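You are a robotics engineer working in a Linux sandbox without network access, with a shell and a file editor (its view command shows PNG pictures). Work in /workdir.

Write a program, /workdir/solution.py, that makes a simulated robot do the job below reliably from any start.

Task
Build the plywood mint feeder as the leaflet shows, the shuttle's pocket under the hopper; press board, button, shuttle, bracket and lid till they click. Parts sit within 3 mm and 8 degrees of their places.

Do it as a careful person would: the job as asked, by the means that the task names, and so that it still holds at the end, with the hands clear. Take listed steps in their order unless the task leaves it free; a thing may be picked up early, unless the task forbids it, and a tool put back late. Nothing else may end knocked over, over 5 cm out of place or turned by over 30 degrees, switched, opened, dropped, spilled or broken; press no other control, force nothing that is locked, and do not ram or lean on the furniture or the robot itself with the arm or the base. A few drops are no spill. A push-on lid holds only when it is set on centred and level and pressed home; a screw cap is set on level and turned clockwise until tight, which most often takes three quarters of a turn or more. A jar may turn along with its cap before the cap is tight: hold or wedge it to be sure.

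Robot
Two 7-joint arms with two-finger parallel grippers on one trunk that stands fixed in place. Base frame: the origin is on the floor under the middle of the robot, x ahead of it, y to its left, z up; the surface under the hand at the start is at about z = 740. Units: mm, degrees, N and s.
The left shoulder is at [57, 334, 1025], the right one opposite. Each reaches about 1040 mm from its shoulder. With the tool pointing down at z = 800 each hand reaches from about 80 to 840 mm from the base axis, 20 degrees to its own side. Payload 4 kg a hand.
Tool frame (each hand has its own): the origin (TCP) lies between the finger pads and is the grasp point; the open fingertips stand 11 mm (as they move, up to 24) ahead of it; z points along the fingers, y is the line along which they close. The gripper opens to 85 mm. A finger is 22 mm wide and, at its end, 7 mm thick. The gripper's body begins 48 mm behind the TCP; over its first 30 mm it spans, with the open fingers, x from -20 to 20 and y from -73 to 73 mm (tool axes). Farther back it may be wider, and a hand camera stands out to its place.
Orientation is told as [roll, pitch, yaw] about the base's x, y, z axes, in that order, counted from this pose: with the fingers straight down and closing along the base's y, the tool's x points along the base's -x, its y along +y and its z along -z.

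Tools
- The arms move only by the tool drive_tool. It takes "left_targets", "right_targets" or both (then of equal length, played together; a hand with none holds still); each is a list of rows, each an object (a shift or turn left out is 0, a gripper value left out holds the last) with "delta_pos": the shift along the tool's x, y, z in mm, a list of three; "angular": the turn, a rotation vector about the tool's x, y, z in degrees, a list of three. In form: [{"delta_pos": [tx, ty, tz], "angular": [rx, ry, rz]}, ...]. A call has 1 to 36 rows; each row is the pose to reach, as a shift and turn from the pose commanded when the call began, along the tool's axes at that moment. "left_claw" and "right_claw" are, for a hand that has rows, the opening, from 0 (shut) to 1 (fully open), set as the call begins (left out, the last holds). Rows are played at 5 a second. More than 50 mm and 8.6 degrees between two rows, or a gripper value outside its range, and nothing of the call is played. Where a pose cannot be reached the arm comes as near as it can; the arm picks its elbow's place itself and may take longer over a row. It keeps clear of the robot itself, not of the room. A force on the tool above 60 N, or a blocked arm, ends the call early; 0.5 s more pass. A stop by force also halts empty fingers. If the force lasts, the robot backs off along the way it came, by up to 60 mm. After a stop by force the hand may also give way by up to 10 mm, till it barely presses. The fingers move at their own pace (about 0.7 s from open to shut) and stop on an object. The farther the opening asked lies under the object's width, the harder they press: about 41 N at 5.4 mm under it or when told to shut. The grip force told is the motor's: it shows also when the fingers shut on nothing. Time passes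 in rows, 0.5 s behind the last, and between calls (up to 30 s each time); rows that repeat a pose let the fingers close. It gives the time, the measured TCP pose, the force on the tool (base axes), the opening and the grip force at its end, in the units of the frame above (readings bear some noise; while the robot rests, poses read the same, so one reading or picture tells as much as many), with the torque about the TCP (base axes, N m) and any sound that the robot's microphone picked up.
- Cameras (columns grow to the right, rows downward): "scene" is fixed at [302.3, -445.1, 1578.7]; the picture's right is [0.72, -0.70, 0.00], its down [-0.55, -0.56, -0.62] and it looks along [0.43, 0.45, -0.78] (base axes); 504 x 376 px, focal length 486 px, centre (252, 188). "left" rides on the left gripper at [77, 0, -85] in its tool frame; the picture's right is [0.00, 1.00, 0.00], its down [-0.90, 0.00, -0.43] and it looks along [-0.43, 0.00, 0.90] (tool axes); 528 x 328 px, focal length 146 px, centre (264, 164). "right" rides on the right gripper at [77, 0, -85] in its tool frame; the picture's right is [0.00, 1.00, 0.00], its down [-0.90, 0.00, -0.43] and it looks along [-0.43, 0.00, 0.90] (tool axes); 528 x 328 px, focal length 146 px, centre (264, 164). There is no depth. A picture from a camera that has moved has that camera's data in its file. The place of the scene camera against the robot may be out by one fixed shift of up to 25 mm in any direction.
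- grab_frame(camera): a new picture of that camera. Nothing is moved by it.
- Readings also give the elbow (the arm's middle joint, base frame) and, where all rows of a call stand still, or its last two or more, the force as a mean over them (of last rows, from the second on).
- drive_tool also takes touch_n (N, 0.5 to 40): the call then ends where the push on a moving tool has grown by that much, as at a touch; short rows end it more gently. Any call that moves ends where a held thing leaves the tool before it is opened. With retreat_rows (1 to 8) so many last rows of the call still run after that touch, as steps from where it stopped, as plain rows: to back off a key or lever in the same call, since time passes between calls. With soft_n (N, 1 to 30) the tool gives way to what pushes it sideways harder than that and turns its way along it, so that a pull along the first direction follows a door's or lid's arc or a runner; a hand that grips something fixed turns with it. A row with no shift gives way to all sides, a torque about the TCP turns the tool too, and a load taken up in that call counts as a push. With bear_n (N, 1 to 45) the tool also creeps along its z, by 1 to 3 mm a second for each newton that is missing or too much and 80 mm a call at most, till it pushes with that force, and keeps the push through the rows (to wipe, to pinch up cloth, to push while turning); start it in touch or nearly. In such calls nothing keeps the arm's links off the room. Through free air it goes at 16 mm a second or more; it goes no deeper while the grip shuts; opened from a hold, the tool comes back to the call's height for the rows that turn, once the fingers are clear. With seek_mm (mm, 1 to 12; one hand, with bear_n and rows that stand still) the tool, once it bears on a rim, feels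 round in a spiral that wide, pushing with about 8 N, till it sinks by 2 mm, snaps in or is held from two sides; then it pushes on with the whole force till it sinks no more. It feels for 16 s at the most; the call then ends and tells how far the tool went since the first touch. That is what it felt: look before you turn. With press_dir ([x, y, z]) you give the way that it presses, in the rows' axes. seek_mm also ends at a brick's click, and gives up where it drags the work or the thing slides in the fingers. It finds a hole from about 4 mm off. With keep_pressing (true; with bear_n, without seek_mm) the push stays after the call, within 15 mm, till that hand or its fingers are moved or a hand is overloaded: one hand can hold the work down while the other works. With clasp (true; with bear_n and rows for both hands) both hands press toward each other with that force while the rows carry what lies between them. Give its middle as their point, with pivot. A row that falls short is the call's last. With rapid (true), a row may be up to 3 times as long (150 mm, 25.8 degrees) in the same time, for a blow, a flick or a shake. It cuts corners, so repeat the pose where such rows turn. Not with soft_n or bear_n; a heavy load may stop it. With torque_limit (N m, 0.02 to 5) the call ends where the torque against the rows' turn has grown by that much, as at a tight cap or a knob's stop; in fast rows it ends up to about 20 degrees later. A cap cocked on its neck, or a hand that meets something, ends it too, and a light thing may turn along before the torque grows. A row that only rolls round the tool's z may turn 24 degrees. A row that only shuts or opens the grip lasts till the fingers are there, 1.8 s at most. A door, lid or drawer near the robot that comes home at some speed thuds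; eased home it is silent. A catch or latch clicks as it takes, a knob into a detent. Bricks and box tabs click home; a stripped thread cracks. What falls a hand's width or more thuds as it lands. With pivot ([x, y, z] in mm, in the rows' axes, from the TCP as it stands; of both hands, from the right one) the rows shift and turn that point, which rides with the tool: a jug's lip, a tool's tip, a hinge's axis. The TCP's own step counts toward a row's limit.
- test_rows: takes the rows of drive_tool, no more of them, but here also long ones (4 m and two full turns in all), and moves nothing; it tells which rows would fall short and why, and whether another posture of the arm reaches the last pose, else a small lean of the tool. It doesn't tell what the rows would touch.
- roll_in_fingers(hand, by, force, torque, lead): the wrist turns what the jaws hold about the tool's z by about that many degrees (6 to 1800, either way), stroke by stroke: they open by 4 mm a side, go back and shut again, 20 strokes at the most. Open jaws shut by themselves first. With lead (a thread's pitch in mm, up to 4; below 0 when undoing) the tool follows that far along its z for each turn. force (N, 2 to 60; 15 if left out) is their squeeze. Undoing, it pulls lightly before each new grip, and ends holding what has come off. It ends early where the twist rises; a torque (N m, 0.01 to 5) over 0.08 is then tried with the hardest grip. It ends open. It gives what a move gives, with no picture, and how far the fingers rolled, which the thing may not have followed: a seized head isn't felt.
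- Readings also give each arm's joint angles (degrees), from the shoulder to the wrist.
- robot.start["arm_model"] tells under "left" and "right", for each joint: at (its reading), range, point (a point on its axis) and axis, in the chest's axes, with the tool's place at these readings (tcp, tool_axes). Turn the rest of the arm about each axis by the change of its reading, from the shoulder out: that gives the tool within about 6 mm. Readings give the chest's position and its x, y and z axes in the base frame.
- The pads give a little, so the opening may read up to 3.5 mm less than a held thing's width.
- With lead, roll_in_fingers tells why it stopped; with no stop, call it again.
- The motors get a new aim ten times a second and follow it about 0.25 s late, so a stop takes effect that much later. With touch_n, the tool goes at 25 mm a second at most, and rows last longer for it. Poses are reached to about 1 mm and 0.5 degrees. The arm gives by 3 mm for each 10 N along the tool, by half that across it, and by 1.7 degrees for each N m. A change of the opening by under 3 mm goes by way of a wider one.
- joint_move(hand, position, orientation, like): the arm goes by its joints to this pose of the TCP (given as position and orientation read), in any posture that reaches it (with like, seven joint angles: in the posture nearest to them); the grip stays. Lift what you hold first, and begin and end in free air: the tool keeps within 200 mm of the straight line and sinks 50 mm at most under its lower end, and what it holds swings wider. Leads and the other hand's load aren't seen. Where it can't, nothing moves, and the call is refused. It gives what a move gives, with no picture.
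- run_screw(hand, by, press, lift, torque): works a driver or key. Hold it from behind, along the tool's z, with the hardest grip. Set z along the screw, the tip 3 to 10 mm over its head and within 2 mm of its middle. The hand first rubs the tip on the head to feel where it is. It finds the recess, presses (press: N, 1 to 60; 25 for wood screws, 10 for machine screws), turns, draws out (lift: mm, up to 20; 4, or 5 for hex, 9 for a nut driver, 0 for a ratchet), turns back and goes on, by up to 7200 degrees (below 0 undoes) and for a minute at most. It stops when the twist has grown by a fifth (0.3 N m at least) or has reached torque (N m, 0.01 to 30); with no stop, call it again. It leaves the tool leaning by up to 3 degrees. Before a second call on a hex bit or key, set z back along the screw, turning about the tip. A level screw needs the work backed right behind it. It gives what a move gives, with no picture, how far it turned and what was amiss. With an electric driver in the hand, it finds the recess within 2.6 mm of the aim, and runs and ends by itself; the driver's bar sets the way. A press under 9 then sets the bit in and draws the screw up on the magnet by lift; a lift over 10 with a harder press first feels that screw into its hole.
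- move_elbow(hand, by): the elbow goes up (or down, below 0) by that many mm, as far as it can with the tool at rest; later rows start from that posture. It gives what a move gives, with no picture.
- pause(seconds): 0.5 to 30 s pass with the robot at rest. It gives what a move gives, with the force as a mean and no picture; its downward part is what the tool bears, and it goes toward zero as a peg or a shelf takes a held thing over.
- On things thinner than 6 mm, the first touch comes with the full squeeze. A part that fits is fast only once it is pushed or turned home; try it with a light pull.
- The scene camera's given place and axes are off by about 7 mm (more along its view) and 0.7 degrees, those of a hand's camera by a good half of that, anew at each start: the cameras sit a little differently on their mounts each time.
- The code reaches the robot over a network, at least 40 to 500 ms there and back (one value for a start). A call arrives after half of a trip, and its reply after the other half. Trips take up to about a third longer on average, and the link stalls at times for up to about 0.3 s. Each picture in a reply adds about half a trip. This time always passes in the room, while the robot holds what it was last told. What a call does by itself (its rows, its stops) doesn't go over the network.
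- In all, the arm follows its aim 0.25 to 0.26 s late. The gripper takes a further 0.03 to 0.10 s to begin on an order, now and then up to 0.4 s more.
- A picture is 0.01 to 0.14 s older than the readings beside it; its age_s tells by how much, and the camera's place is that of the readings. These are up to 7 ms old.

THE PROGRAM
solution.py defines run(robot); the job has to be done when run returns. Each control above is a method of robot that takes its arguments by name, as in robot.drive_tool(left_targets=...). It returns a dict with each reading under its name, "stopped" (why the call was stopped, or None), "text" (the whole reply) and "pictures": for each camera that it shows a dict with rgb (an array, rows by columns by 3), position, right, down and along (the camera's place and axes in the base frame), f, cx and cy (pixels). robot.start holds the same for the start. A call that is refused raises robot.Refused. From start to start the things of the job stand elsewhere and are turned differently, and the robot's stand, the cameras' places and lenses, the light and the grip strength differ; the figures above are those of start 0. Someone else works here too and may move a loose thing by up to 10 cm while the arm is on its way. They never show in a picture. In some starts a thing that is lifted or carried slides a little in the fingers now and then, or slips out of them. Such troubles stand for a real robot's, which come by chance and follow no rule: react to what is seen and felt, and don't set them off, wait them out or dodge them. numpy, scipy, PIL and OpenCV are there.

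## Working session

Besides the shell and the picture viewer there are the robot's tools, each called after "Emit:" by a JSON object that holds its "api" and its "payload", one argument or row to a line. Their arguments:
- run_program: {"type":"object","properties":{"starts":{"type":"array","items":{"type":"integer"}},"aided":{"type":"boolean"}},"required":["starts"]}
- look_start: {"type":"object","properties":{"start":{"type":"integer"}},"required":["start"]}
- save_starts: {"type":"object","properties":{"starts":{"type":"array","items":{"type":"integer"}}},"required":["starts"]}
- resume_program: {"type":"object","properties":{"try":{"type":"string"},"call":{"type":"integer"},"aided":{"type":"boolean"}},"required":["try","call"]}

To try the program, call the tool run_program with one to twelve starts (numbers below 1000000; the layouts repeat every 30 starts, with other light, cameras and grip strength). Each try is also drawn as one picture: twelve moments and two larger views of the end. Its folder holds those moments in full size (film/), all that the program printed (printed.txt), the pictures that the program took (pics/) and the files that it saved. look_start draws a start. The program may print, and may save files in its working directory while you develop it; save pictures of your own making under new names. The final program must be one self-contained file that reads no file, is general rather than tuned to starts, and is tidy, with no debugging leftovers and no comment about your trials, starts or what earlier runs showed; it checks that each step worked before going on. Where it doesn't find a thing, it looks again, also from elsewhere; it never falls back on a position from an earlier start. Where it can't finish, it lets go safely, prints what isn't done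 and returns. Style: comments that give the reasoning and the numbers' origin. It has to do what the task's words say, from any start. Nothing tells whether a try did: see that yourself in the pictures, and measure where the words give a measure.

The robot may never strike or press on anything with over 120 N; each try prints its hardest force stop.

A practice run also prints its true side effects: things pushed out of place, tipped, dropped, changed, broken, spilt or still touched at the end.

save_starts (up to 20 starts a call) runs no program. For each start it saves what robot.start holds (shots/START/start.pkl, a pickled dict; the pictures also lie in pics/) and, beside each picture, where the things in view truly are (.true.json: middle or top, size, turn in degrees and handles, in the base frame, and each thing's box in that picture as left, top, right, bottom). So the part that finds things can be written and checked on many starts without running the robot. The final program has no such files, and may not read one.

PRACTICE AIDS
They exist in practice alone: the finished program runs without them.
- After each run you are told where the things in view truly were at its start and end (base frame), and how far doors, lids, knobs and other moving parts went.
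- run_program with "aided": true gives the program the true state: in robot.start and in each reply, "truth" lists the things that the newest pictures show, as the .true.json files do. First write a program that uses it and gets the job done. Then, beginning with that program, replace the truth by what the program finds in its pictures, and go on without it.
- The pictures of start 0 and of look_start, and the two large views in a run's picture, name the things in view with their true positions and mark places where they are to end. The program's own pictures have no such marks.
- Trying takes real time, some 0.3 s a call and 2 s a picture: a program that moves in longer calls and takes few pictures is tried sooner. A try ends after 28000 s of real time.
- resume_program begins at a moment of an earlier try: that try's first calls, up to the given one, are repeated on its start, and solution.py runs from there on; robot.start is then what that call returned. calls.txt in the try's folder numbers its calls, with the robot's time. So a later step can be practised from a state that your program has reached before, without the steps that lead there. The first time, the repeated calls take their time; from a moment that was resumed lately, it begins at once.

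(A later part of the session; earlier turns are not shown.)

```bash
cd /workdir; ls; wc -l src/*.py; cat build.py; cat dev/edit.py
```

```text
build.py
dev
pics
runs
shots
solution.py
src
start0
   235 src/a_geom.py
   216 src/b_parts.py
   316 src/c_vision.py
   362 src/d_search.py
   225 src/e_arm.py
   330 src/f_plan.py
   678 src/g_job.py
  2362 total
"""python3 build.py [final | drop P SEED] : joins src/ into solution.py"""
import glob,sys,re
s=''.join(open(f).read() for f in sorted(glob.glob('/workdir/src/?_*.py')))
if 'final' in sys.argv:
    s=''.join(l for l in s.splitlines(True) if not l.rstrip().endswith('#D'))
    assert 'dbg' not in s
else:
    d=open('/workdir/dev/z_debug.py').read()
    if 'drop' in sys.argv: d=d.replace('_DROP = 0.0',f'_DROP, _SEED = {sys.argv[2]}, {sys.argv[3]}')
    s+=d
compile(s,'solution.py','exec')
open('/workdir/solution.py','w').write(s); print(len(s.splitlines()),'lines')
def sub(path, old, new, count=1):
    s = open(path).read()
    assert s.count(old) >= 1, (path, old)
    assert count != 1 or s.count(old) == 1, (path, old, s.count(old))
    open(path, 'w').write(s.replace(old, new))
def cut(path, first, last, new):
    """replaces from `first` up to (not including) `last`; last=None: to the end"""
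    s = open(path).read(); i = s.index(first); j = len(s) if last is None else s.index(last, i + 1)
    open(path, 'w').write(s[:i] + new + s[j:])
A, B, C, D, E, F, G = ['/workdir/src/%s.py' % n for n in ('a_geom', 'b_parts', 'c_vision', 'd_search', 'e_arm', 'f_plan', 'g_job')]
```

```bash
cd /workdir; cat src/g_job.py | head -420
```

```text
# ---------------------------------------------------------------------------
# The job
# ---------------------------------------------------------------------------

class Step:
    """A part's seat in the base's frame, and how far it is pushed in from its first touch.

    A part that has to click comes with the point of it at which it can be pressed home. `host` is
    the part whose play it has to follow.
    """

    def __init__(self, kind, seat, depth, click_point=None, host=None):
        self.kind, self.seat, self.depth = kind, shift(*seat), depth
        self.click_point, self.host = click_point, host
        self.part, self.clicked, self.tries = None, False, 0


def leaflet_steps():
    bracket = Step(BRACKET, (22, 30, 79), 8, (38, 0, 20))
    return [Step(BOARD, (-38, -36, 19), 4, (0, 0, 4)), Step(BUTTON, (52, -36, 15), 10, (0, 0, 23)),
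            Step(CUP, (-31, 22, 15), 2), Step(SERVO, (5.5, 53, 49), 10),
            Step(WALL, (-76, 34, 4), 11), Step(WALL, (76, 34, 4), 11), Step(DECK, (0, 34, 73), 10),
            Step(SHUTTLE, (0, 53, 79.6), 4, (-2, 2, 17.6)), bracket,
            Step(TUBE, (22, 30, 87.5), 13, host=bracket), Step(LID, (22, 30, 163.5), 9, (0, 0, 11.8), bracket)]


# Where the hands look from (x, y, z, yaw, tilt): over the leaflet's top, then lower for the detail.
HIGH_STATIONS = ((450, 120, 1080, 0, 0), (540, 150, 1060, 5, 30), (500, 380, 1080, 60, 0), (600, 330, 1060, 45, 25))
LOW_STATIONS = ((600, 350, 920, 90), (610, 200, 920, 135), (450, 330, 920, 180), (450, 80, 920, 90))
SEARCH_ORDER = (BASE, DECK, WALL, WALL, RACK, BOARD, STAND, CUP, TUBE, SHUTTLE, BRACKET, BUTTON, LID, SERVO, PAD)
# Where a part is tried, beside its seat: there twice, then on a ring as wide as the seats' lead-ins.
FEELING = [(0, 0), (0, 0), *circle(1.7, corners=6)[[0, 3, 1, 4, 2, 5]]]
FOUND = 0.3  # wrong poses get a merit of 0.27 at most
EXPECTED = 0.2  # this is enough where the thing is expected anyway, and nothing else fits better
SEATED = 1.3  # of the tolerance, since pictures err by 1 mm; what has missed its seat is far over that


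def top_of(thing):
    return apply(thing.pose, thing.kind.shape.corners)[:, 2].max()


def over(thing, tool, opening):
    """The tool's pose, lifted till the fingers are 22 mm over the thing."""
    return shift(z=top_of(thing) + 22 - apply(tool, hand_points(round(opening)))[:, 2].min()) @ tool


class Job:
    def __init__(self, robot):
        self.sounds, self.failures = collections.Counter(), collections.Counter()
        self.arms = [Arm(robot, side, self.sounds) for side in ("left", "right")]
        self.kit = [Thing(kind) for kind in (LEAFLET, *SEARCH_ORDER)]
        self.leaflet, self.base = self.kit[:2]
        self.steps, self.area, self.troubles = leaflet_steps(), None, 0
        self.base_handy = False  # both hands reach all of the base
        self.shaken = False  # something may have struck the feeder since it was last looked over
        self.silent = False  # a part has been pressed home without a click
        self.chance = np.random.default_rng(0)

    @property
    def things(self):
        """Those whose places are known."""
        return [thing for thing in self.kit if not (thing.lost or thing.seat is not None and self.base.lost)]

    @property
    def built(self):
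        return [thing for thing in self.kit if thing.seat is not None]

    @property
    def loose_parts(self):
        return [thing for thing in self.things if thing.kind.pinches and thing.seat is None
                and thing is not self.base and not any(arm.held is thing for arm in self.arms)]

    @property
    def holder(self):
        return next((arm for arm in self.arms if arm.held), None)

    def others(self, thing):
        return [other for other in self.things if other is not thing]

    def at_feeder(self, thing):
        """The base's corners are 118 mm from its middle."""
        return thing.pose is not None and np.linalg.norm((thing.middle - self.base.middle)[:2]) < 130

    def on_feeder(self, thing):
        return (np.abs(apply(inv(self.base.pose), thing.middle)[:2]) < BASE.shape.high[:2]).all()

    def partner(self, arm):
        return self.arms[arm is self.arms[0]]

    def travel(self, arm, target, opening=None):
        other = self.partner(arm)
        arm.travel(target, [*self.things, hand_at(other.pose, other.opening)], opening)

    def park(self, arm):
        if gap(arm.pose, arm.parking)[0] > 30:
            self.travel(arm, arm.parking)

    def go(self, arm, target, opening=None):
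        self.park(self.partner(arm))
        self.travel(arm, target, opening)

    def put(self, thing, pose):
        """Notes where a thing is. The base takes along what is built on it."""
        thing.pose, thing.lost = pose, False
        if thing is self.base:
            thing.pose = pose if is_raised(pose) else levelled(pose)
            for part in self.built:
                part.pose = thing.pose @ part.seat

    # --- Finding things ---

    def get_ready(self):
        """Lifts the hands over everything, and brings each arm into the posture that the plans assume."""
        for arm in self.arms:
            arm.follow([shift(-30, 0, 1100 - arm.pose[2, 3]) @ arm.pose], opening=85)
        for arm in self.arms:
            if arm.joints[1] < 0 or arm.joints[6] < 0:
                arm.note(arm.call("joint_move", hand=arm.side, position=[400, 300 * arm.sign, 1100],
                                  orientation=[0, 0, 45 * arm.sign], like=[-20, 22, -45, 90, 15, 80, 110]))
            arm.follow([arm.parking])

    def look_from(self, stations):
        """A view from each (arm, pose) that there is a way to."""
        views = []
        for arm, pose in stations:
            if self.holder in (arm, None) and arm.route(arm.pose, pose, self.others(arm.held), arm.load):
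                self.go(arm, pose, None if arm.held else 85)
                views.append(arm.look(past_load=True))
        return views

    def survey(self):
        """Looks over the whole mat, learns how the cameras sit and finds the kit."""
        views = []
        for stations, arms in ((HIGH_STATIONS, self.arms), (LOW_STATIONS, self.arms[::-1])):
            views += self.look_from([(arm, arm.own(*station)) for arm in arms for station in stations])
            self.area = mat_area(views)
            pose = find_leaflet(views, self.area)
            if pose is not None:
                self.put(self.leaflet, pose)
        for thing in self.kit[1:]:
            pose, worth = search(thing.kind, views, self.things, self.area)
            dbg(f"found {thing.kind.name} {worth:.2f}")  #D
            # Until the base has shown the cameras' errors, nothing fits well.
            if worth > (FOUND if thing.kind.pinches and thing is not self.base else FOUND / 2):
                self.put(thing, pose)
                if thing is self.base:
                    calibrate([thing], [(4, 4, 0, 0, 0, 2)], views, (8, 6, 5, 4, 3, 3, 2, 2))
        sharp = [thing for thing in self.things if thing.kind not in (LEAFLET, TUBE, STAND, PAD)]
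        calibrate(sharp, [doubt_of(thing.kind, thing.pose, 3) for thing in sharp], views, (3, 2, 2))
        deck, stand = (self.kit[1 + SEARCH_ORDER.index(kind)] for kind in (DECK, STAND))
        if stand.lost and not deck.lost and is_raised(deck.pose):  # the deck hides what it lies on
            self.put(stand, levelled(deck.pose))

    def safe_height(self, arm):
        """The TCP's height at which the hand and its load pass over all parts. A lost one may still be on
        the feeder, whose top is at 176 mm."""
        tops = [top_of(thing) for thing in self.kit if thing.kind.pinches and thing is not arm.held
                and (not thing.lost or thing.pose is not None and self.on_feeder(thing))]
        top = np.clip(max(tops, default=0), TABLE + TUBE.shape.high[2], TABLE + 176)
        return top + 30 + max(24, arm.load[:, 2].max() if arm.held else 0)

    def stations_round(self, point):
        """Three poses from which the nearer hand sees that place."""
        arm = self.holder or self.arms[int(point[1] < 0)]
        way = (point - arm.shoulder) * (1, 1, 0)
        place = arm.shoulder + unit(way) * np.clip(np.linalg.norm(way), 380, 610)
        ahead = math.degrees(math.atan2(way[1], way[0])) + 180
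        return [(arm, shift(*place[:2], self.safe_height(arm) + 20) @ turn(z=ahead + side) @ TOOL_DOWN)
                for side in (-115, 0, 115)]

    def near(self, point, radius):
        return self.area & (np.hypot(MAP_X - point[0], MAP_Y - point[1]) < radius)

    def stations_all_over(self):
        """Poses like those of the survey, but never the same twice, so as to see behind things."""
        return [(arm, shift(*self.chance.uniform(-40, 40, 2)) @ arm.own(x, y, max(z, self.safe_height(arm)), *angles))
                for arm in self.arms for x, y, z, *angles in LOW_STATIONS + HIGH_STATIONS[1::2]]

    def check_places(self, things, views):
        """Follows those of the things that have been moved or uncovered."""
        for thing in things:
            kind, others = thing.kind, self.others(thing)
            pose, worth = search(kind, views, others, self.area if thing.lost else self.near(thing.middle, 130))
            if worth > 0.4 and (thing.lost or worth > refit(kind, thing.pose, views, others, False, 2)[1] + 0.25):
                dbg(f"  moved {kind.name} {worth:.2f} {pose[:2, 3]} {thing.lost or gap(pose, thing.pose)} {dbg_off(kind, pose)}")  #D
                self.put(thing, pose)

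    def find_again(self, thing):
        """Looks for a lost thing round its last place, then over the whole mat, and then round the
        place that has looked most like it."""
        kind, things, views = thing.kind, self.others(self.holder and self.holder.held), []
        thing.strayed, pose = True, thing.pose
        likely = [pose for pose in (thing.pose, thing.taken_at) if pose is not None]
        likely += [self.base.pose @ step.seat for step in self.undone[:2] if step.kind is kind]
        for closely, enough in ((True, 0.4), (False, 0.5), (True, FOUND)):
            if closely and pose is None:
                continue
            middle = apply(pose, kind.shape.centre) if closely else None
            views += self.look_from(self.stations_round(middle) if closely else self.stations_all_over())
            area = self.near(middle, 200) if closely else self.area
            if not closely:  # a part that has been moved might else be taken for the lost one
                self.check_places([self.base] * (not self.base.lost) + self.loose_parts, views)
                if kind is WALL:  # wood on wood shows by its edges alone
                    likely += flat_on(self.base, kind, things)
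            if thing is self.base:
                pose, worth = search_base(views, things, area, likely, self.built)
            else:
                pose, worth = search_fallen(kind, views, things, area, likely)
            dbg(f"find again {kind.name} {worth:.2f} {None if pose is None else (pose[:3, 3], round(heading(pose)), round(lean(pose)))} {dbg_off(kind, pose)}")  #D
            for view in views[-3:]:  #D
                dbg_view(self, view, "again", [] if pose is None else [(kind.shape, pose)], bodies(self.things))  #D
            if worth > enough:
                self.put(thing, on_mat(kind, pose))
                return self.check_places([other for other in self.kit if other.kind in (RACK, STAND, PAD)], views)
        raise Trouble(f"the {kind.name} was not found")

    def confirm(self, thing, view):
        """Fits a loose thing anew in a close view; tells whether it lies the way round that was thought.

        Some things look much the same after a half turn, and any may have been moved by 10 cm.
        """
        kind, others, options = thing.kind, self.others(thing), []
        for pose in [thing.pose] + [flipped(kind, thing.pose, 2)] * (kind in (BOARD, SERVO, DECK)):
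            pose = fit(kind.shape, pose, [view], doubt_of(kind, pose, 3) * (1, 1, 0.1, 0.5, 0.5, 1), bodies(others))
            options.append((pose, merit(kind, pose, [view], others)))
        if thing.strayed:  # it may lie on the edge of something
            pose, worth = refit(kind, thing.pose, [view], others, True, 3)
            options.append((on_mat(kind, pose), worth - 0.12))
        pose, worth = max(options, key=worth_of)
        moved = worth < 0.55 and search(kind, [view], others, self.near(thing.middle, 130))[1] > worth + 0.12
        dbg(f"confirm {kind.name} {[round(float(o[1]), 2) for o in options]} moved {np.round(gap(pose, thing.pose), 1)} {moved} {dbg_off(kind, pose)}")  #D
        dbg_view(self, view, "confirm", [(kind.shape, pose)], bodies(others))  #D
        if moved or worth < EXPECTED:
            thing.lost = True
            raise Trouble(f"the {kind.name} is not where it was")
        if worth < 0.4:  # too little shows for this one view to overrule what was known
            pose = thing.pose
        if kind is LID and thing.strayed:
            pose = lid_way_up(pose, view)
        angle = gap(pose, thing.pose)[1]
        self.put(thing, pose)
        return angle < 90

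    # --- Handling ---

    def see_grip(self, arm, view, grip, doubt, start=np.zeros(6)):
        """Fits the held thing in its hand's view, from that pose in the hand; gives the pose and its merit.
        The doubt and the change to start from count from the pads, which hold it near their ends."""
        kind, others = arm.held.kind, self.others(arm.held)
        pads = view.tool @ shift(z=tip_reach(arm.opening) - 6)
        pose = fit(kind.shape, nudged(view.tool @ grip, start, pads), [view], doubt, bodies(others), (4, 3, 2, 2), pads)
        return inv(view.tool) @ pose, merit(kind, pose, [view], others)

    def track_grip(self, arm, view):
        """Follows a part that has slid along the fingers or that its weight has turned between the pads,
        and tells whether it shows there at all. Light and background alone favour a slid pose by up to
        0.08, and a turned one by up to 0.14 more."""
        def best(doubt, slides, turns):
            return max((self.see_grip(arm, view, arm.seen, doubt, np.array([0, 0, z, 0, angle, 0]))
                        for z in slides for angle in turns), key=worth_of)

        kind = arm.held.kind
        still, slid = best(np.zeros(6), [0], [0]), best((0, 0, 2, 0, 0, 0), range(0, 17, 4), [0])
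        seen = slid if slid[1] > still[1] + 0.09 else still
        weight = apply(arm.seen, kind.weight) - (0, 0, tip_reach(arm.opening) - 6)
        lever = np.cross(weight, -view.tool[2, :3])[1]
        turned = slid  #D
        if abs(lever) > 5:
            turned = best((0, 0, 2, 0, 4, 0), (0, 4, 8), np.sign(lever) * np.array([4, 12, 20]))
            if turned[1] > slid[1] + 0.15 and lever * rotvec(turned[0] @ inv(arm.seen))[1] > 0:
                seen = turned
        dbg_grip(self, arm, view, "hover", [still, slid, turned], seen)  #D
        arm.grip, arm.seen = seen[0] @ inv(arm.seen) @ arm.grip, seen[0]
        arm.held.pose = arm.pose @ arm.grip
        # Small parts are mostly behind the fingers, and the shuttle is as pale as the deck under it.
        return kind is SHUTTLE or max(seen[1], slid[1]) > (0.25 if kind in (WALL, DECK, BRACKET, LID) else 0.1)

    def take(self, move):
        arm, thing, pinch, opening = move.arm, move.thing, move.pinch, move.opening
        self.failures.update(move.manners)  # till it has worked
        self.go(arm, over(thing, move.take, opening), opening)
        if not self.confirm(thing, arm.look()):
            raise Trouble(f"the {thing.kind.name} lies the other way round")
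        tool = thing.pose @ move.held
        arm.settle(shift(z=-16) @ over(thing, tool, opening), 1.2)
        for _ in range(3):  # a plate of 6 mm is squeezed out if the pads end a good 1 mm too high
            if (gap(arm.pose, tool)[0] > 1.5 or (arm.pose - tool)[2, 3] > 0.75) and abs(arm.force[2]) < 3:
                arm.follow([tool], 4, touch_n=8)
        dbg(f"take {thing.kind.name} {arm.side} tilt {move.tilt:.0f}/{lean(tool @ TOOL_DOWN):.0f} pinch {pinch.cost:.1f} w {pinch.width:.0f} cost {move.cost:.1f} off {(inv(tool) @ arm.pose)[:3, 3]}")  #D
        thing.lost = True  # unless all goes well, the fingers may have pushed it
        if arm.pose[2, 3] > tool[2, 3] + 3:
            raise Trouble(f"the fingers did not get round the {thing.kind.name}")
        arm.fingers(pinch.width - 4.5 if pinch.thin else 0)  # 5.4 mm under the width gives the full force
        grip = inv(arm.pose) @ thing.pose
        middle, line = apply(grip, pinch.middle), grip[:3, :3] @ move.held[:3, 1]
        # The pads give by up to 3.5 mm; in a makeshift hold the part may also turn to a narrower side.
        if not (arm.grips and -3.5 - 0.2 * pinch.width * (pinch.cost > POOR) < arm.opening - pinch.width < 3):
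            dbg(f"  opening {arm.opening} for {pinch.width}")  #D
            arm.fingers(opening)
            raise Trouble(f"the fingers did not close on the {thing.kind.name}")
        # The pads bring the part to their middle, and turn flat sides square to them.
        square = np.eye(4) if pinch.line is None else swing(line, np.array(Y_LINE))
        arm.grip = shift(middle[0], 0, middle[2]) @ square @ shift(*-middle) @ grip
        arm.held, arm.width, thing.lost, thing.taken_at = thing, arm.opening, False, thing.pose
        self.failures.subtract(move.manners)
        view = arm.look()
        arm.seen = self.see_grip(arm, view, arm.grip, (2, 1, 0, 1, 2, 2))[0]
        dbg_grip(self, arm, view, "taken", [self.see_grip(arm, view, g, np.zeros(6)) for g in (arm.grip, arm.seen)], None)  #D
        self.shaken |= thing.strayed and self.at_feeder(thing)
        if move.way_out is not None:
            dbg(f"  way out {move.way_out}")  #D
            arm.follow([shift(z=2) @ arm.pose, shift(*move.way_out[:2], 2) @ arm.pose], 5, touch_n=10)

    def let_go(self, arm):
        thing, arm.held = arm.held, None
        arm.fingers(arm.width + LEAVE_PLAY)
        arm.follow([over(thing, arm.pose, arm.opening)], 12)

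    def set_down(self, arm, goal, stays):
        """Lowers the held thing till it touches and lets go. Unless it `stays` so, it is looked for anew."""
        thing = arm.held
        self.go(arm, shift(z=20) @ goal @ inv(arm.grip))
        self.track_grip(arm, arm.look())
        arm.settle(shift(z=6) @ goal @ inv(arm.grip), 2)
        arm.press(4, 2.4)
        dbg(f"set down {thing.kind.name} lean {lean(goal):.0f} off {(thing.pose - goal)[:3, 3]} force {arm.force}")  #D
        thing.lost = True
        self.let_go(arm)
        if stays:
            self.put(thing, shift(*(thing.pose - goal)[:2, 3]) @ goal)
            self.confirm(thing, arm.look())

    def proper_takes(self, thing):
        return takes(self.arms, thing, proper_grasps(thing.kind, thing.pose), self.things, self.failures)

    def move_aside(self, thing, holds):
        """Brings a thing to where it can be taken by one of the holds. The more often it has been moved
        in vain, the more the choice of its place and heading is left to chance."""
        kind, proper = thing.kind, self.proper_takes(thing)
        makeshift = functools.cache(lambda: takes(self.arms, thing, makeshift_grasps(kind, thing.pose),
                                                  self.things, self.failures)[:96])
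        arms, laid = {arm for arm, _ in holds} or self.arms, kind.grounded(kind.rests[0])
        for number, attitudes in enumerate(ways_down(thing)):
            places = [(cost + self.chance.uniform(0, thing.moves) + 3 * (number == 0 and not within(holds, place @ laid)), place)
                      for cost, place in spare_places(arms, thing, room_needed(kind, number == 0), self.things, self.area)]

            def goals_for(move):
                return [(cost, place @ rest) for rest in map(kind.grounded, attitudes(move)) for cost, place in places]

            move = first_move(proper, goals_for, self.things) or first_move(makeshift(), goals_for, self.things)
            if move:
                self.take(move)
                thing.moves += 1
                return self.set_down(move.arm, move.goal, number == 0)
        raise Trouble(f"there is no way to take the {kind.name}")

    def put_away(self, arm):
        thing, kind = arm.held, arm.held.kind
        for rest in (kind.rests[0], thing.pose):
            places = spare_places([arm], thing, room_needed(kind, rest is kind.rests[0]), self.things, self.area)
            goal = best_drop(arm, [(cost, place @ kind.grounded(rest)) for cost, place in places], self.things)
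            if goal is not None:
                return self.set_down(arm, goal, rest is kind.rests[0])
        raise Trouble(f"there is no place for the {kind.name}")

    def fetch_base(self):
        """Brings the base to where both hands reach all of it, if it isn't there and there is room. If it
        lies on something, any other place is better."""
        places = base_places(self.arms, self.base, self.things, self.area)
        self.base_handy = any(pose is self.base.pose for _, pose in places)
        if not self.base_handy:
            move = best_move(self.proper_takes(self.base), lambda _: places[:200], self.things)
            if move:
                self.take(move)
                self.set_down(move.arm, move.goal, True)
                self.base_handy = True
            elif is_raised(self.base.pose):
                self.move_aside(self.base, [])

    # --- Building ---

    def missing_clicks(self):
        clicking = sum(step.click_point is not None and step.part is not None for step in self.steps)
        return clicking - self.sounds["snap"] + self.sounds["pop"]

    def track_base(self, views):
        others = self.others(self.base)
        pose = fit(BASE.shape, self.base.pose, views, (3, 3, 0, 0, 0, 2), bodies(others))
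        worth = merit(BASE, pose, views, others)
        dbg(f"  base {worth:.2f} shift {(pose - self.base.pose)[:2, 3]} turn {wrap(heading(pose) - heading(self.base.pose)):.2f} {dbg_off(BASE, pose)}")  #D
        if worth < 0.5:  # the base is large and sharp, and gets over 0.6 in its right place
            self.base.lost = True
            raise Trouble("the base is not where it was")
        self.put(self.base, pose)

    def seats(self, step):
        """The poses in the base's frame at which the step's part is right."""
        seat = step.seat
        if step.host:
            play = step.host.part.seat @ inv(step.host.seat)
            seat = shift(*(apply(play, seat[:3, 3]) - seat[:3, 3])[:2]) @ seat
        return [seat @ twin for twin in twins(step.kind)]

    def misfit(self, step, pose):
        """How far that pose is from the step's seat, as a share of the 3 mm and 8 degrees allowed."""
        local, centre = inv(self.base.pose) @ pose, step.kind.shape.centre
        angle = min(gap(local, seat)[1] for seat in self.seats(step)) if step.kind.folds else lean(local)
        return max(np.linalg.norm(apply(local, centre) - apply(self.seats(step)[0], centre)) / 3, angle / 8)

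    def insert(self, arm, step, seat, beside):
        """Sets the held part on its seat, or that far beside it, and tells whether it went in.

        5 N seats a part that is over its place, and is too little to shove the base or to turn the part
        in the fingers. Only a part that has entered and has yet to click is pressed harder. What the
        bracket bears is not pressed at all, since that levers it off its pegs: it drops the last 3 mm.
        """
        thing = arm.held
```

```bash
cd /workdir; sed -n 420,680p src/g_job.py
```

```text
        def at(height):
            return self.base.pose @ shift(*beside, height) @ seat @ inv(arm.grip)

        def height():
            return thing.pose[2, 3] - TABLE - seat[2, 3]

        def tell(what, reply=None):  #D
            dbg(f"  {what}: {(inv(self.base.pose @ seat) @ thing.pose)[:3, 3]} {rotvec(inv(self.base.pose @ seat) @ thing.pose)} F {arm.force} o {arm.opening} {dbg_extra(reply)}")  #D

        if self.missing_clicks() > 0:
            raise Trouble("a part has popped out")
        self.go(arm, at(step.depth + 16))
        view = arm.look()
        if not self.track_grip(arm, view):
            raise Trouble(f"the {step.kind.name} is not between the pads as it should be")
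        self.track_base([view])
        arm.settle(at(step.depth + 3.5), 0.5, arm.grip[:3, 3])
        tell("settled")  #D
        snaps = self.sounds["snap"]
        if step.host:
            arm.follow([shift(z=3 - height()) @ arm.pose] * 2, 0.8, touch_n=2)
            tell("lowered", dbg_last())  #D
        for force, seconds in () if step.host else ((5, 3), (10, 1.6), (16, 1.2)):
            arm.press(force, seconds)
            tell(f"{force} N", dbg_last())  #D
            step.clicked = self.sounds["snap"] > snaps
            if step.clicked or step.click_point is None or height() > step.depth - 1.5:
                break
        return step.clicked or -4 < height() < step.depth / 2 + 0.5

    def side_views(self, arm):
        """Views from where the hand is and from 90 mm beside that, which together give heights to 1 mm."""
        poses = [shift(z=rise) @ arm.pose @ shift(y=side) for rise in (15, 50, 90) for side in (-90, 90)]
        costs = [pose_cost(arm, shift(z=-12) @ pose, arm.opening, self.things) + pose[2, 3] / 50 for pose in poses]
        views = [arm.look()]
        if min(costs) < np.inf and arm.route(arm.pose, poses[np.argmin(costs)], self.things):
            self.go(arm, poses[np.argmin(costs)])
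            views.append(arm.look())
        return views

    def accept(self, step, thing, pose):
        """Notes a part as built in. Its seat sets its height and keeps it level; the rest is play."""
        local = inv(self.base.pose) @ pose
        middle = apply(local, step.kind.shape.centre)
        seat = shift(z=step.seat[2, 3]) @ turn(z=heading(local) * bool(step.kind.folds))
        thing.seat = shift(*(middle - apply(seat, step.kind.shape.centre))[:2]) @ seat
        thing.pose, thing.lost, step.part = self.base.pose @ thing.seat, False, thing

    def install(self, arm, step):
        """Puts the held part in, lets go of it and looks whether it is in its place."""
        thing = arm.held
        goal = best_drop(arm, [(0, self.base.pose @ seat) for seat in self.seats(step)], self.things)
        if goal is None:
            raise Trouble(f"the {arm.side} hand can't bring the {thing.kind.name} to its place")
        seat = inv(self.base.pose) @ goal
        if not any(self.insert(arm, step, seat, beside) for beside in FEELING):
            self.shaken = True
            raise Trouble(f"the {thing.kind.name} did not go into its place")
        self.let_go(arm)
        self.put(thing, self.base.pose @ seat)
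        if step.clicked:
            self.accept(step, thing, thing.pose)
        views = self.side_views(arm)
        self.track_base(views)
        pose, worth = refit(thing.kind, self.base.pose @ seat, views, self.others(thing), True, 1.5)
        dbg(f"  seated {thing.kind.name} {worth:.2f} misfit {self.misfit(step, pose):.2f} {(inv(self.base.pose @ seat) @ pose)[:3, 3]} {rotvec(inv(self.base.pose @ seat) @ pose)} {dbg_off(thing.kind, pose)} {dbg_off(thing.kind, self.base.pose @ seat)}")  #D
        for view in views:  #D
            dbg_view(self, view, "seated", [(thing.kind.shape, pose)], bodies(self.others(thing)))  #D
        if worth > EXPECTED and self.misfit(step, pose) < SEATED:
            self.accept(step, thing, pose)
        elif not step.clicked:
            thing.lost = True
            raise Trouble(f"the {thing.kind.name} does not look right in its place")

    def prod_plan(self, step):
        """The (arm, pose) that presses a part home, and one that first holds its host down from the
        side, if it has a host and there is room for both hands. Either may be None."""
        point, tilts = apply(step.part.pose, step.click_point), (-35, -20, 0, 20, 35)
        if step.host:
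            hold = apply(step.host.part.pose, step.host.click_point)
            for helper, brace in prod_poses(self.arms, hold, self.things, (-45, 45))[:12]:
                things = [*self.things, hand_at(brace, 0)]
                for arm, tool in prod_poses([self.partner(helper)], point, things, tilts)[:1]:
                    uncrossed = arm.sign * (arm.posture(tool)[0] - helper.posture(brace)[0])[1] > 150
                    if uncrossed and arm.route(arm.parking, shift(z=25) @ tool, things):
                        return (arm, tool), (helper, brace)
        return next(iter(prod_poses(self.arms, point, self.things, tilts)), None), None

    def prod(self, step):
        """Presses on a part with shut fingertips, harder and harder till it clicks, unless it is covered."""
        prod, brace = self.prod_plan(step)
        if not prod:
            return
        arm, tool = prod
        if brace:
            self.go(brace[0], shift(z=25) @ brace[1], 0)
            brace[0].settle(shift(z=6) @ brace[1], 1.2)
            brace[0].press(12, 2, keep_pressing=True)
            dbg(f"brace {brace[0].side} {brace[1][:3, 2]} {(brace[0].pose - brace[1])[:3, 3]} {brace[0].force} {dbg_extra(dbg_last())}")  #D
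        (self.travel if brace else self.go)(arm, shift(z=25) @ tool, 0)
        arm.settle(shift(z=6) @ tool, 1.2)
        snaps = self.sounds["snap"]
        for force in (4, 10, 16):
            if self.sounds["snap"] == snaps:
                arm.press(force, 2)
                dbg(f"prod {step.kind.name} {arm.side} {force} N {(arm.pose - tool)[:3, 3]} {arm.force} {dbg_extra(dbg_last())}")  #D
        step.clicked |= self.sounds["snap"] > snaps
        arm.follow([shift(z=25) @ arm.pose], 12)
        if brace:
            self.park(arm)
            brace[0].follow([shift(z=25) @ brace[0].pose], 12)

    def press_home(self):
        """Presses on the clicking parts till as many have snapped as are built in: first on those that
        have not clicked yet. What pops out is most likely the bracket, also while the lid is pressed."""
        steps = [step for step in self.steps if step.part and step.click_point]
        bracket = [step for step in steps if step.kind is BRACKET]
        for step in [step for step in steps if not step.clicked] + bracket + steps[::-1] + bracket:
            if self.missing_clicks() > 0:
                self.prod(step)
        self.silent |= self.missing_clicks() > 0
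        self.sounds["snap"] += self.missing_clicks()  # all are pressed now, heard or not

    def build(self, step):
        """One try at a step: the part goes into its place, or first to where it can be taken upright."""
        if self.holder and self.holder.held.kind is step.kind:
            return self.install(self.holder, step)
        if not self.base_handy and step.kind in (BOARD, BUTTON, CUP):  # later on it carries loose parts
            self.fetch_base()
        parts = [thing for thing in self.loose_parts if thing.kind is step.kind]
        for part in parts:
            if self.misfit(step, part.pose) < SEATED:  # it was lost from sight, and is in its place after all
                return self.accept(step, part, part.pose)
        # What has come to lie on the feeder goes first, from the top down.
        strays = [thing for thing in self.loose_parts if self.on_feeder(thing)]
        parts = [max(strays, key=lambda thing: thing.middle[2])] if strays else parts
        if parts[0].kind is not step.kind:
            return self.move_aside(parts[0], [])
        goals = [self.base.pose @ seat for seat in self.seats(step)]
        moves = sorted((move for part in parts for move in self.proper_takes(part)), key=lambda move: move.cost)
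        move = best_move([move for move in moves if builds_with(step.kind, move.held)],
                         lambda _: [(0, goal) for goal in goals], self.things)
        if move:
            self.take(move)
            return self.install(move.arm, step)
        thing = moves[0].thing if moves else parts[0]
        self.move_aside(thing, holds_at(self.arms, step.kind, goals[:step.kind.folds or 1], self.others(thing)))

    def inspect(self):
        """Looks the feeder over. A part that is seen to be out of its place is to be put in again."""
        views = self.look_from(self.stations_round(self.base.middle))
        self.track_base(views)
        self.shaken = False
        for view in views:  #D
            dbg_view(self, view, "inspect", [], bodies(self.things))  #D
        for step in (step for step in self.steps if step.part):
            part, others = step.part, self.others(step.part)
            pose, worth = refit(step.kind, part.pose, views, others, True, 1.5)
            showing = sum(len(view.edges(*part.body, bodies(others), 2)[0]) for view in views)
            dbg(f"  inspect {step.kind.name} {worth:.2f} misfit {self.misfit(step, pose):.2f} showing {showing} {dbg_off(step.kind, pose)}")  #D
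            if worth < EXPECTED and showing > 100:
                pose, worth = search_fallen(step.kind, views, others, self.near(part.middle, 250), [pose])
            if worth > 0.45 and self.misfit(step, pose) > 1.5:
                print(f"The {step.kind.name} has come out of its place.")
                dbg(f"OUT OF PLACE {step.kind.name} {worth:.2f} {self.misfit(step, pose):.2f} {dbg_off(step.kind, pose)}")  #D
                part.pose, part.seat, step.part, step.clicked = pose, None, None, False

    # --- When things go wrong ---

    def lift_hands(self):
        for arm in self.arms:
            if arm.pose[2, 3] < self.safe_height(arm):
                arm.follow([shift(z=self.safe_height(arm) - arm.pose[2, 3]) @ arm.pose], 15)

    def recover(self):
        """Lifts the hands, puts down what they hold and finds what is lost. If it is only the base that
        has moved, a part may stay in the hand. What has come down near the feeder may have struck it."""
        self.lift_hands()
        if self.base.lost:
            self.find_again(self.base)
            self.base_handy, self.shaken = False, bool(self.built)
        elif self.holder:
            self.put_away(self.holder)
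        for thing in self.kit:
            if thing.lost and thing.kind.pinches:
                self.shaken |= self.at_feeder(thing)
                self.find_again(thing)

    def persist(self, action):
        """Does the action, after setting right what went wrong with it, till it gets through."""
        troubles = collections.Counter()
        while True:
            try:
                if troubles or any(thing.lost and thing.kind.pinches for thing in self.kit):
                    self.recover()
                return action()
            except Trouble as trouble:
                troubles[str(trouble)] += 1
                self.troubles += 1
                if troubles[str(trouble)] > 5 or self.troubles > 30:
                    raise
                print(f"Trying again: {trouble}.")
                dbg(f"TROUBLE {trouble}")  #D

    def advance(self):
        """One try at the first step that is still to be done, once those before it are sound."""
        self.undone[0].tries += 1
        if self.undone[0].tries > 16:
            raise Trouble(f"the {self.undone[0].kind.name} has been tried too often")
        if not self.holder:
            if is_raised(self.base.pose):
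                return self.fetch_base()
            if self.shaken:
                self.inspect()
            self.press_home()
        self.build(self.undone[0])

    @property
    def undone(self):
        return [step for step in self.steps if step.part is None]

    def stand_down(self):
        """Lets go of what is held, on the mat if it can, and takes both hands out of the way."""
        with contextlib.suppress(Trouble):
            self.lift_hands()
            if self.holder:
                self.put_away(self.holder)
        with contextlib.suppress(Trouble):
            if arm := self.holder:
                arm.follow([shift(z=TABLE - arm.pose[2, 3]) @ arm.pose], 10, touch_n=3)
                self.let_go(arm)
        for arm in self.arms:
            with contextlib.suppress(Trouble):
                self.park(arm)


def run(robot):
    job = Job(robot)
    dbg_start(job)  #D
    try:
        job.get_ready()
        job.survey()
        while job.undone:
            job.persist(job.advance)
            if not job.undone:
                job.persist(job.press_home)
                job.persist(job.inspect)
    except Trouble as trouble:
        print(f"Giving up: {trouble}.")
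    finally:
        job.stand_down()
    if job.undone:
        print("Not put in: " + ", ".join(step.kind.name for step in job.undone) + ".")
    elif job.silent or job.missing_clicks() > 0:
        print("All parts are in their places, but not every click was heard.")
    else:
        print("The feeder is built.")
    dbg_final(job)  #D
```

```bash
cd /workdir; cat src/e_arm.py
```

```text
# ---------------------------------------------------------------------------
# The arms
# ---------------------------------------------------------------------------

UPPER_ARM, FOREARM, HAND_LENGTH = 421.0, 314.5, 309.5  # as the robot's arm model gives them


class Trouble(Exception):
    """A move or a step that did not go as meant."""


def clearance(points, things):
    """How near the points come to the things or the table; 30 mm stands for anything farther."""
    least = min(30.0, points[:, 2].min() - TABLE + 2)  # the table's height is sure, the rest to 2 mm
    low, high = points.min(0), points.max(0)
    for thing in things:
        shape = thing.kind.shape
        if np.linalg.norm(np.clip(thing.middle, low, high) - thing.middle) < shape.radius + least:
            local = apply(inv(thing.pose), points)
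            local = local[shape.boxes(local, 30)]
            if len(local):
                least = min(least, shape.depth_of(local).min())
    return least


@functools.lru_cache(None)
def hand_points(opening):
    return np.r_[hand_shape(min(opening, 85)).skin, WRIST.skin[::2]]


def hand_at(pose, opening):
    """A hand, as a thing that is in the other hand's way."""
    return Thing(Kind("hand", Shape(*hand_shape(int(np.clip(opening, 0, 85))).solids, *WRIST.solids), HAND), pose)


def turned_apart(pose):
    """The tool's orientation as a tilt (a rotation vector) on top of a yaw."""
    tilt = swing(-UP, pose[:3, 2])
    return rotvec(tilt), heading(inv(tilt) @ pose @ TOOL_DOWN)


def glide(a, b, laps):
    """Poses from a to b that turn about the vertical the short way, plus so many whole turns."""
    (tilt_a, yaw_a), (tilt_b, yaw_b) = turned_apart(a), turned_apart(b)
    spin = wrap(yaw_b - yaw_a) + 360 * laps
    count = math.ceil(max(gap(a, b)[0] / 30, (abs(spin) + np.linalg.norm(tilt_b - tilt_a)) / 7.5, 1))
    return [shift(*(a[:3, 3] + share * (b - a)[:3, 3])) @ turn(*(tilt_a + share * (tilt_b - tilt_a)))
            @ turn(z=yaw_a + share * spin) @ TOOL_DOWN for share in np.linspace(0, 1, count + 1)]


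class Arm:
    """One arm with its hand and camera.

    `held` is the thing in the hand, `grip` its pose in the tool's frame and `width` the opening on
    it. `seen` is that pose as the hand's camera makes it out, to compare later pictures with.
    """

    def __init__(self, robot, side, sounds):
        self.robot, self.side, self.sign = robot, side, 1 if side == "left" else -1
        self.shoulder = np.array([60.0, 330.0 * self.sign, 1025.0])
        self.parking = self.own(420, 470, 1060, 60)
        self.lens, self.sounds = Lens(), sounds
        self.held = self.grip = self.width = self.seen = None
        self.note(robot.start)
        self.mount = inv(self.pose) @ picture_pose(robot.start["pictures"][side])

    def own(self, x, y, z, yaw, tilt=0.0):
        """A pose that is given for the left arm, mirrored to this one's side."""
        return shift(x, y * self.sign, z) @ turn(z=yaw * self.sign) @ turn(y=-tilt) @ TOOL_DOWN

    def note(self, reply):
        self.pose = shift(*reply[self.side + "_position"])
        self.pose[:3, :3] = Rotation.from_euler("xyz", reply[self.side + "_orientation"], True).as_matrix()
        self.pose = self.pose @ TOOL_DOWN
        self.opening, self.joints = reply[self.side + "_opening"], reply[self.side + "_joint angles"]
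        self.force = np.array(reply[self.side + "_contact_force"])
        self.grips = self.opening > 2 and reply[self.side + "_finger_force"] > 2
        if self.held:
            self.held.pose = self.pose @ self.grip
        return reply

    def call(self, control, **arguments):
        """Also counts the joints that are heard to snap home or to pop out."""
        try:
            reply = getattr(self.robot, control)(**arguments)
        except self.robot.Refused as refusal:
            raise Trouble(str(refusal)) from refusal
        for sound in ("snap", "pop"):
            self.sounds[sound] += (reply.get("heard") or "").count(sound)
        dbg_call(control, reply)  #D
        return reply

    @property
    def load(self):
        """Points on the held thing, in the tool's frame."""
        return apply(self.grip, self.held.kind.shape.skin[::3]) if self.held else None

    def look(self, past_load=False):
        picture = self.call("grab_frame", camera=self.side)["pictures"][self.side]
        load = [apply(self.grip, self.held.kind.shape.corners)] if past_load and self.held else []
        return View(picture, self.lens, picture_pose(picture) @ inv(self.mount), self.opening, load)

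    # --- What the arm can reach ---

    def posture(self, pose):
        """The wrist's place and its three angles, with the elbow at its highest."""
        wrist = pose[:3, 3] - HAND_LENGTH * pose[:3, 2]
        span, along = np.linalg.norm(wrist - self.shoulder), unit(wrist - self.shoulder)
        over = unit(UP - along * along[2])
        bend = math.acos(np.clip((span ** 2 + FOREARM ** 2 - UPPER_ARM ** 2) / (2 * span * FOREARM), -1, 1))
        forearm = math.cos(bend) * along - math.sin(bend) * over
        under = -math.sin(bend) * along - math.cos(bend) * over
        x, y, z = forearm @ pose[:3, :3]
        aside = math.atan2(pose[:3, 2] @ np.cross(forearm, under), pose[:3, 2] @ under)
        return wrist, span, *np.degrees([aside, math.acos(np.clip(z, -1, 1)), -self.sign * math.atan2(y, x)])

    def strain(self, pose):
        """How much of its room the arm uses up at this pose: over 1, the pose is ruled out.

        The bounds keep off the stretched arm (735 mm), the straight wrist, the joints' stops (175,
        117 and 175 degrees), the other arm's parking place and whatever stands beside the mat.
        """
        wrist, span, fifth, sixth, seventh = self.posture(pose)
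        across = self.sign * np.array([wrist[1], pose[1, 3]])
        return max(abs(span - 520) / 198, abs(fifth) / 130, abs(sixth - 64) / 48, abs(seventh) / 160,
                   *np.abs(across - 180) / 390, (620 - wrist[0]) / 440)

    def route(self, start, end, things, load=None):
        """Poses that go up, across and down again, or None.

        The way across is 20 mm over whatever is under the hand and its load (points in the tool's
        frame), so that a part that slips has not far to fall. The leaflet and the other hand are too
        tall for that: where they are in the way, the hand first draws back from them.
        """
        points = np.r_[hand_points(round(self.opening))[::6], hand_points(20)[::6], np.zeros((0, 3)) if load is None else load]
        tall = [thing for thing in things if thing.kind is LEAFLET or thing.kind.colour == HAND]
        floor = ndimage.grey_dilation(height_map([thing for thing in things if thing not in tall]), size=9) + 20
        backs = [shift(*(unit((self.shoulder - pose[:3, 3]) * (1, 0.5, 0)) * 130)) @ pose for pose in (start, end)]
        for stops in ([start, end], [start, backs[1], end], [start, backs[0], end], [start, *backs, end]):
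            poses = []
            for a, b in zip(stops, stops[1:]):
                ways = [glide(a, b, laps) for laps in (0, -1, 1)]
                poses += min(ways, key=lambda way: np.abs(np.unwrap([self.posture(pose)[4] for pose in way],
                                                                    period=360)).max().round())[bool(poses):]
            placed = np.array([apply(pose, points) for pose in poses])
            heights = np.array([pose[2, 3] for pose in poses])
            heights += np.maximum(0, (floor[cell_of(placed)] - placed[..., 2]).max(1))
            if load is None:  # what it is on its way to may have been moved into its path
                heights = np.maximum(heights, min(end[2, 3], TABLE + 180))
            # The arm cuts corners, so it climbs early and sinks late, and never dips between two humps.
            heights = ndimage.maximum_filter1d(heights, 3) if np.ptp(heights) < 150 else heights
            heights = np.minimum(np.maximum.accumulate(heights), np.maximum.accumulate(heights[::-1])[::-1])
            poses = [shift(z=height - pose[2, 3]) @ pose for pose, height in zip(poses, heights)]
            worst = max(1.0, self.strain(start), self.strain(end)) + 0.05
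            nearest = min(10, *[clearance(apply(pose, points), tall) - 1 for pose in (start, end)])
            if all(self.strain(pose) < worst and clearance(apply(pose, points), tall) > nearest for pose in poses):
                return [poses[0], *poses, poses[-1], end, end]
        return None

    # --- Moves ---

    def drive(self, poses, opening=None, **options):
        """One call. Rows count from the pose as it was read, so that errors don't add up."""
        rows = [{"delta_pos": step[:3, 3].tolist(), "angular": rotvec(step).tolist()}
                for step in inv(self.pose) @ np.array(poses)]
        if opening is not None:
            options[self.side + "_claw"] = float(np.clip(opening / 85, 0, 1))
        reply = self.note(self.call("drive_tool", **{self.side + "_targets": rows}, **options))
        dbg_reply(self, reply, options, poses[-1])  #D
        if self.held and (not self.grips or "left the tool" in (reply["stopped"] or "")):
            self.held.lost, self.held = True, None
            raise Trouble("the part left the fingers")
        return reply

    def follow(self, poses, stride=45.0, **options):
        """Goes through the poses in rows of `stride` mm and 8 degrees at most. Gives the last reply."""
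        poses = list(poses)
        while True:
            rows = [self.pose]
            while poses and len(rows) <= 20:  # so that a call turns by less than half a turn
                distance, angle = gap(rows[-1], poses[0])
                count = math.ceil(max(distance / stride, angle / 8, 1e-3))
                rows.append(between(rows[-1], poses.pop(0) if count == 1 else poses[0], 1 / count))
            reply = self.drive(rows[1:], **options)
            if reply["stopped"] and "touch_n" in options:
                return reply
            distance, angle = gap(self.pose, rows[-1])
            if reply["stopped"] or distance > 25 or angle > 5:
                raise Trouble(reply["stopped"] or f"the {self.side} hand fell short")
            if not poses:
                return reply

    def travel(self, target, things, opening=None):
        """Goes to the target without touching the things; the fingers open on the way up."""
        poses = self.route(self.pose, target, [thing for thing in things if thing is not self.held], self.load)
        if poses is None:
            raise Trouble(f"the {self.side} hand has no free way")
        if gap(self.pose, poses[0])[0] > 5:
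            self.follow(poses[:2], 20 if self.held else 30)
        self.follow(poses[1:], 30 if self.held else 45, opening=opening)

    def fingers(self, opening):
        self.drive([self.pose], opening)

    def press(self, force, seconds, **options):
        """Creeps straight down till it bears with that force."""
        return self.drive([self.pose] * round(5 * seconds), bear_n=force,
                          press_dir=(-self.pose[2, :3]).tolist(), **options)

    def settle(self, target, within, pivot=(0, 0, 0)):
        """Brings a point of the tool over its place at the target, unless it touches something.

        Each move ends some 0.5 mm astray and one under 0.7 mm is not made, so it tries a few times,
        going up and down by turns.
        """
        for _ in range(7):
            off = apply(target, pivot) - apply(self.pose, pivot)
            if np.linalg.norm(off[:2]) < within and abs(off[2]) < 2.5 and gap(self.pose, target)[1] < 0.7:
                return
            goal = shift(z=(0 if np.linalg.norm(off) > 1.2 else 1.2 if off[2] > 0 else -1.2)) @ target
            feel = {"touch_n": 5} if off[2] < -3 else {}
            if self.follow([goal, goal], 5 if feel else 20, **feel)["stopped"]:
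                return
```

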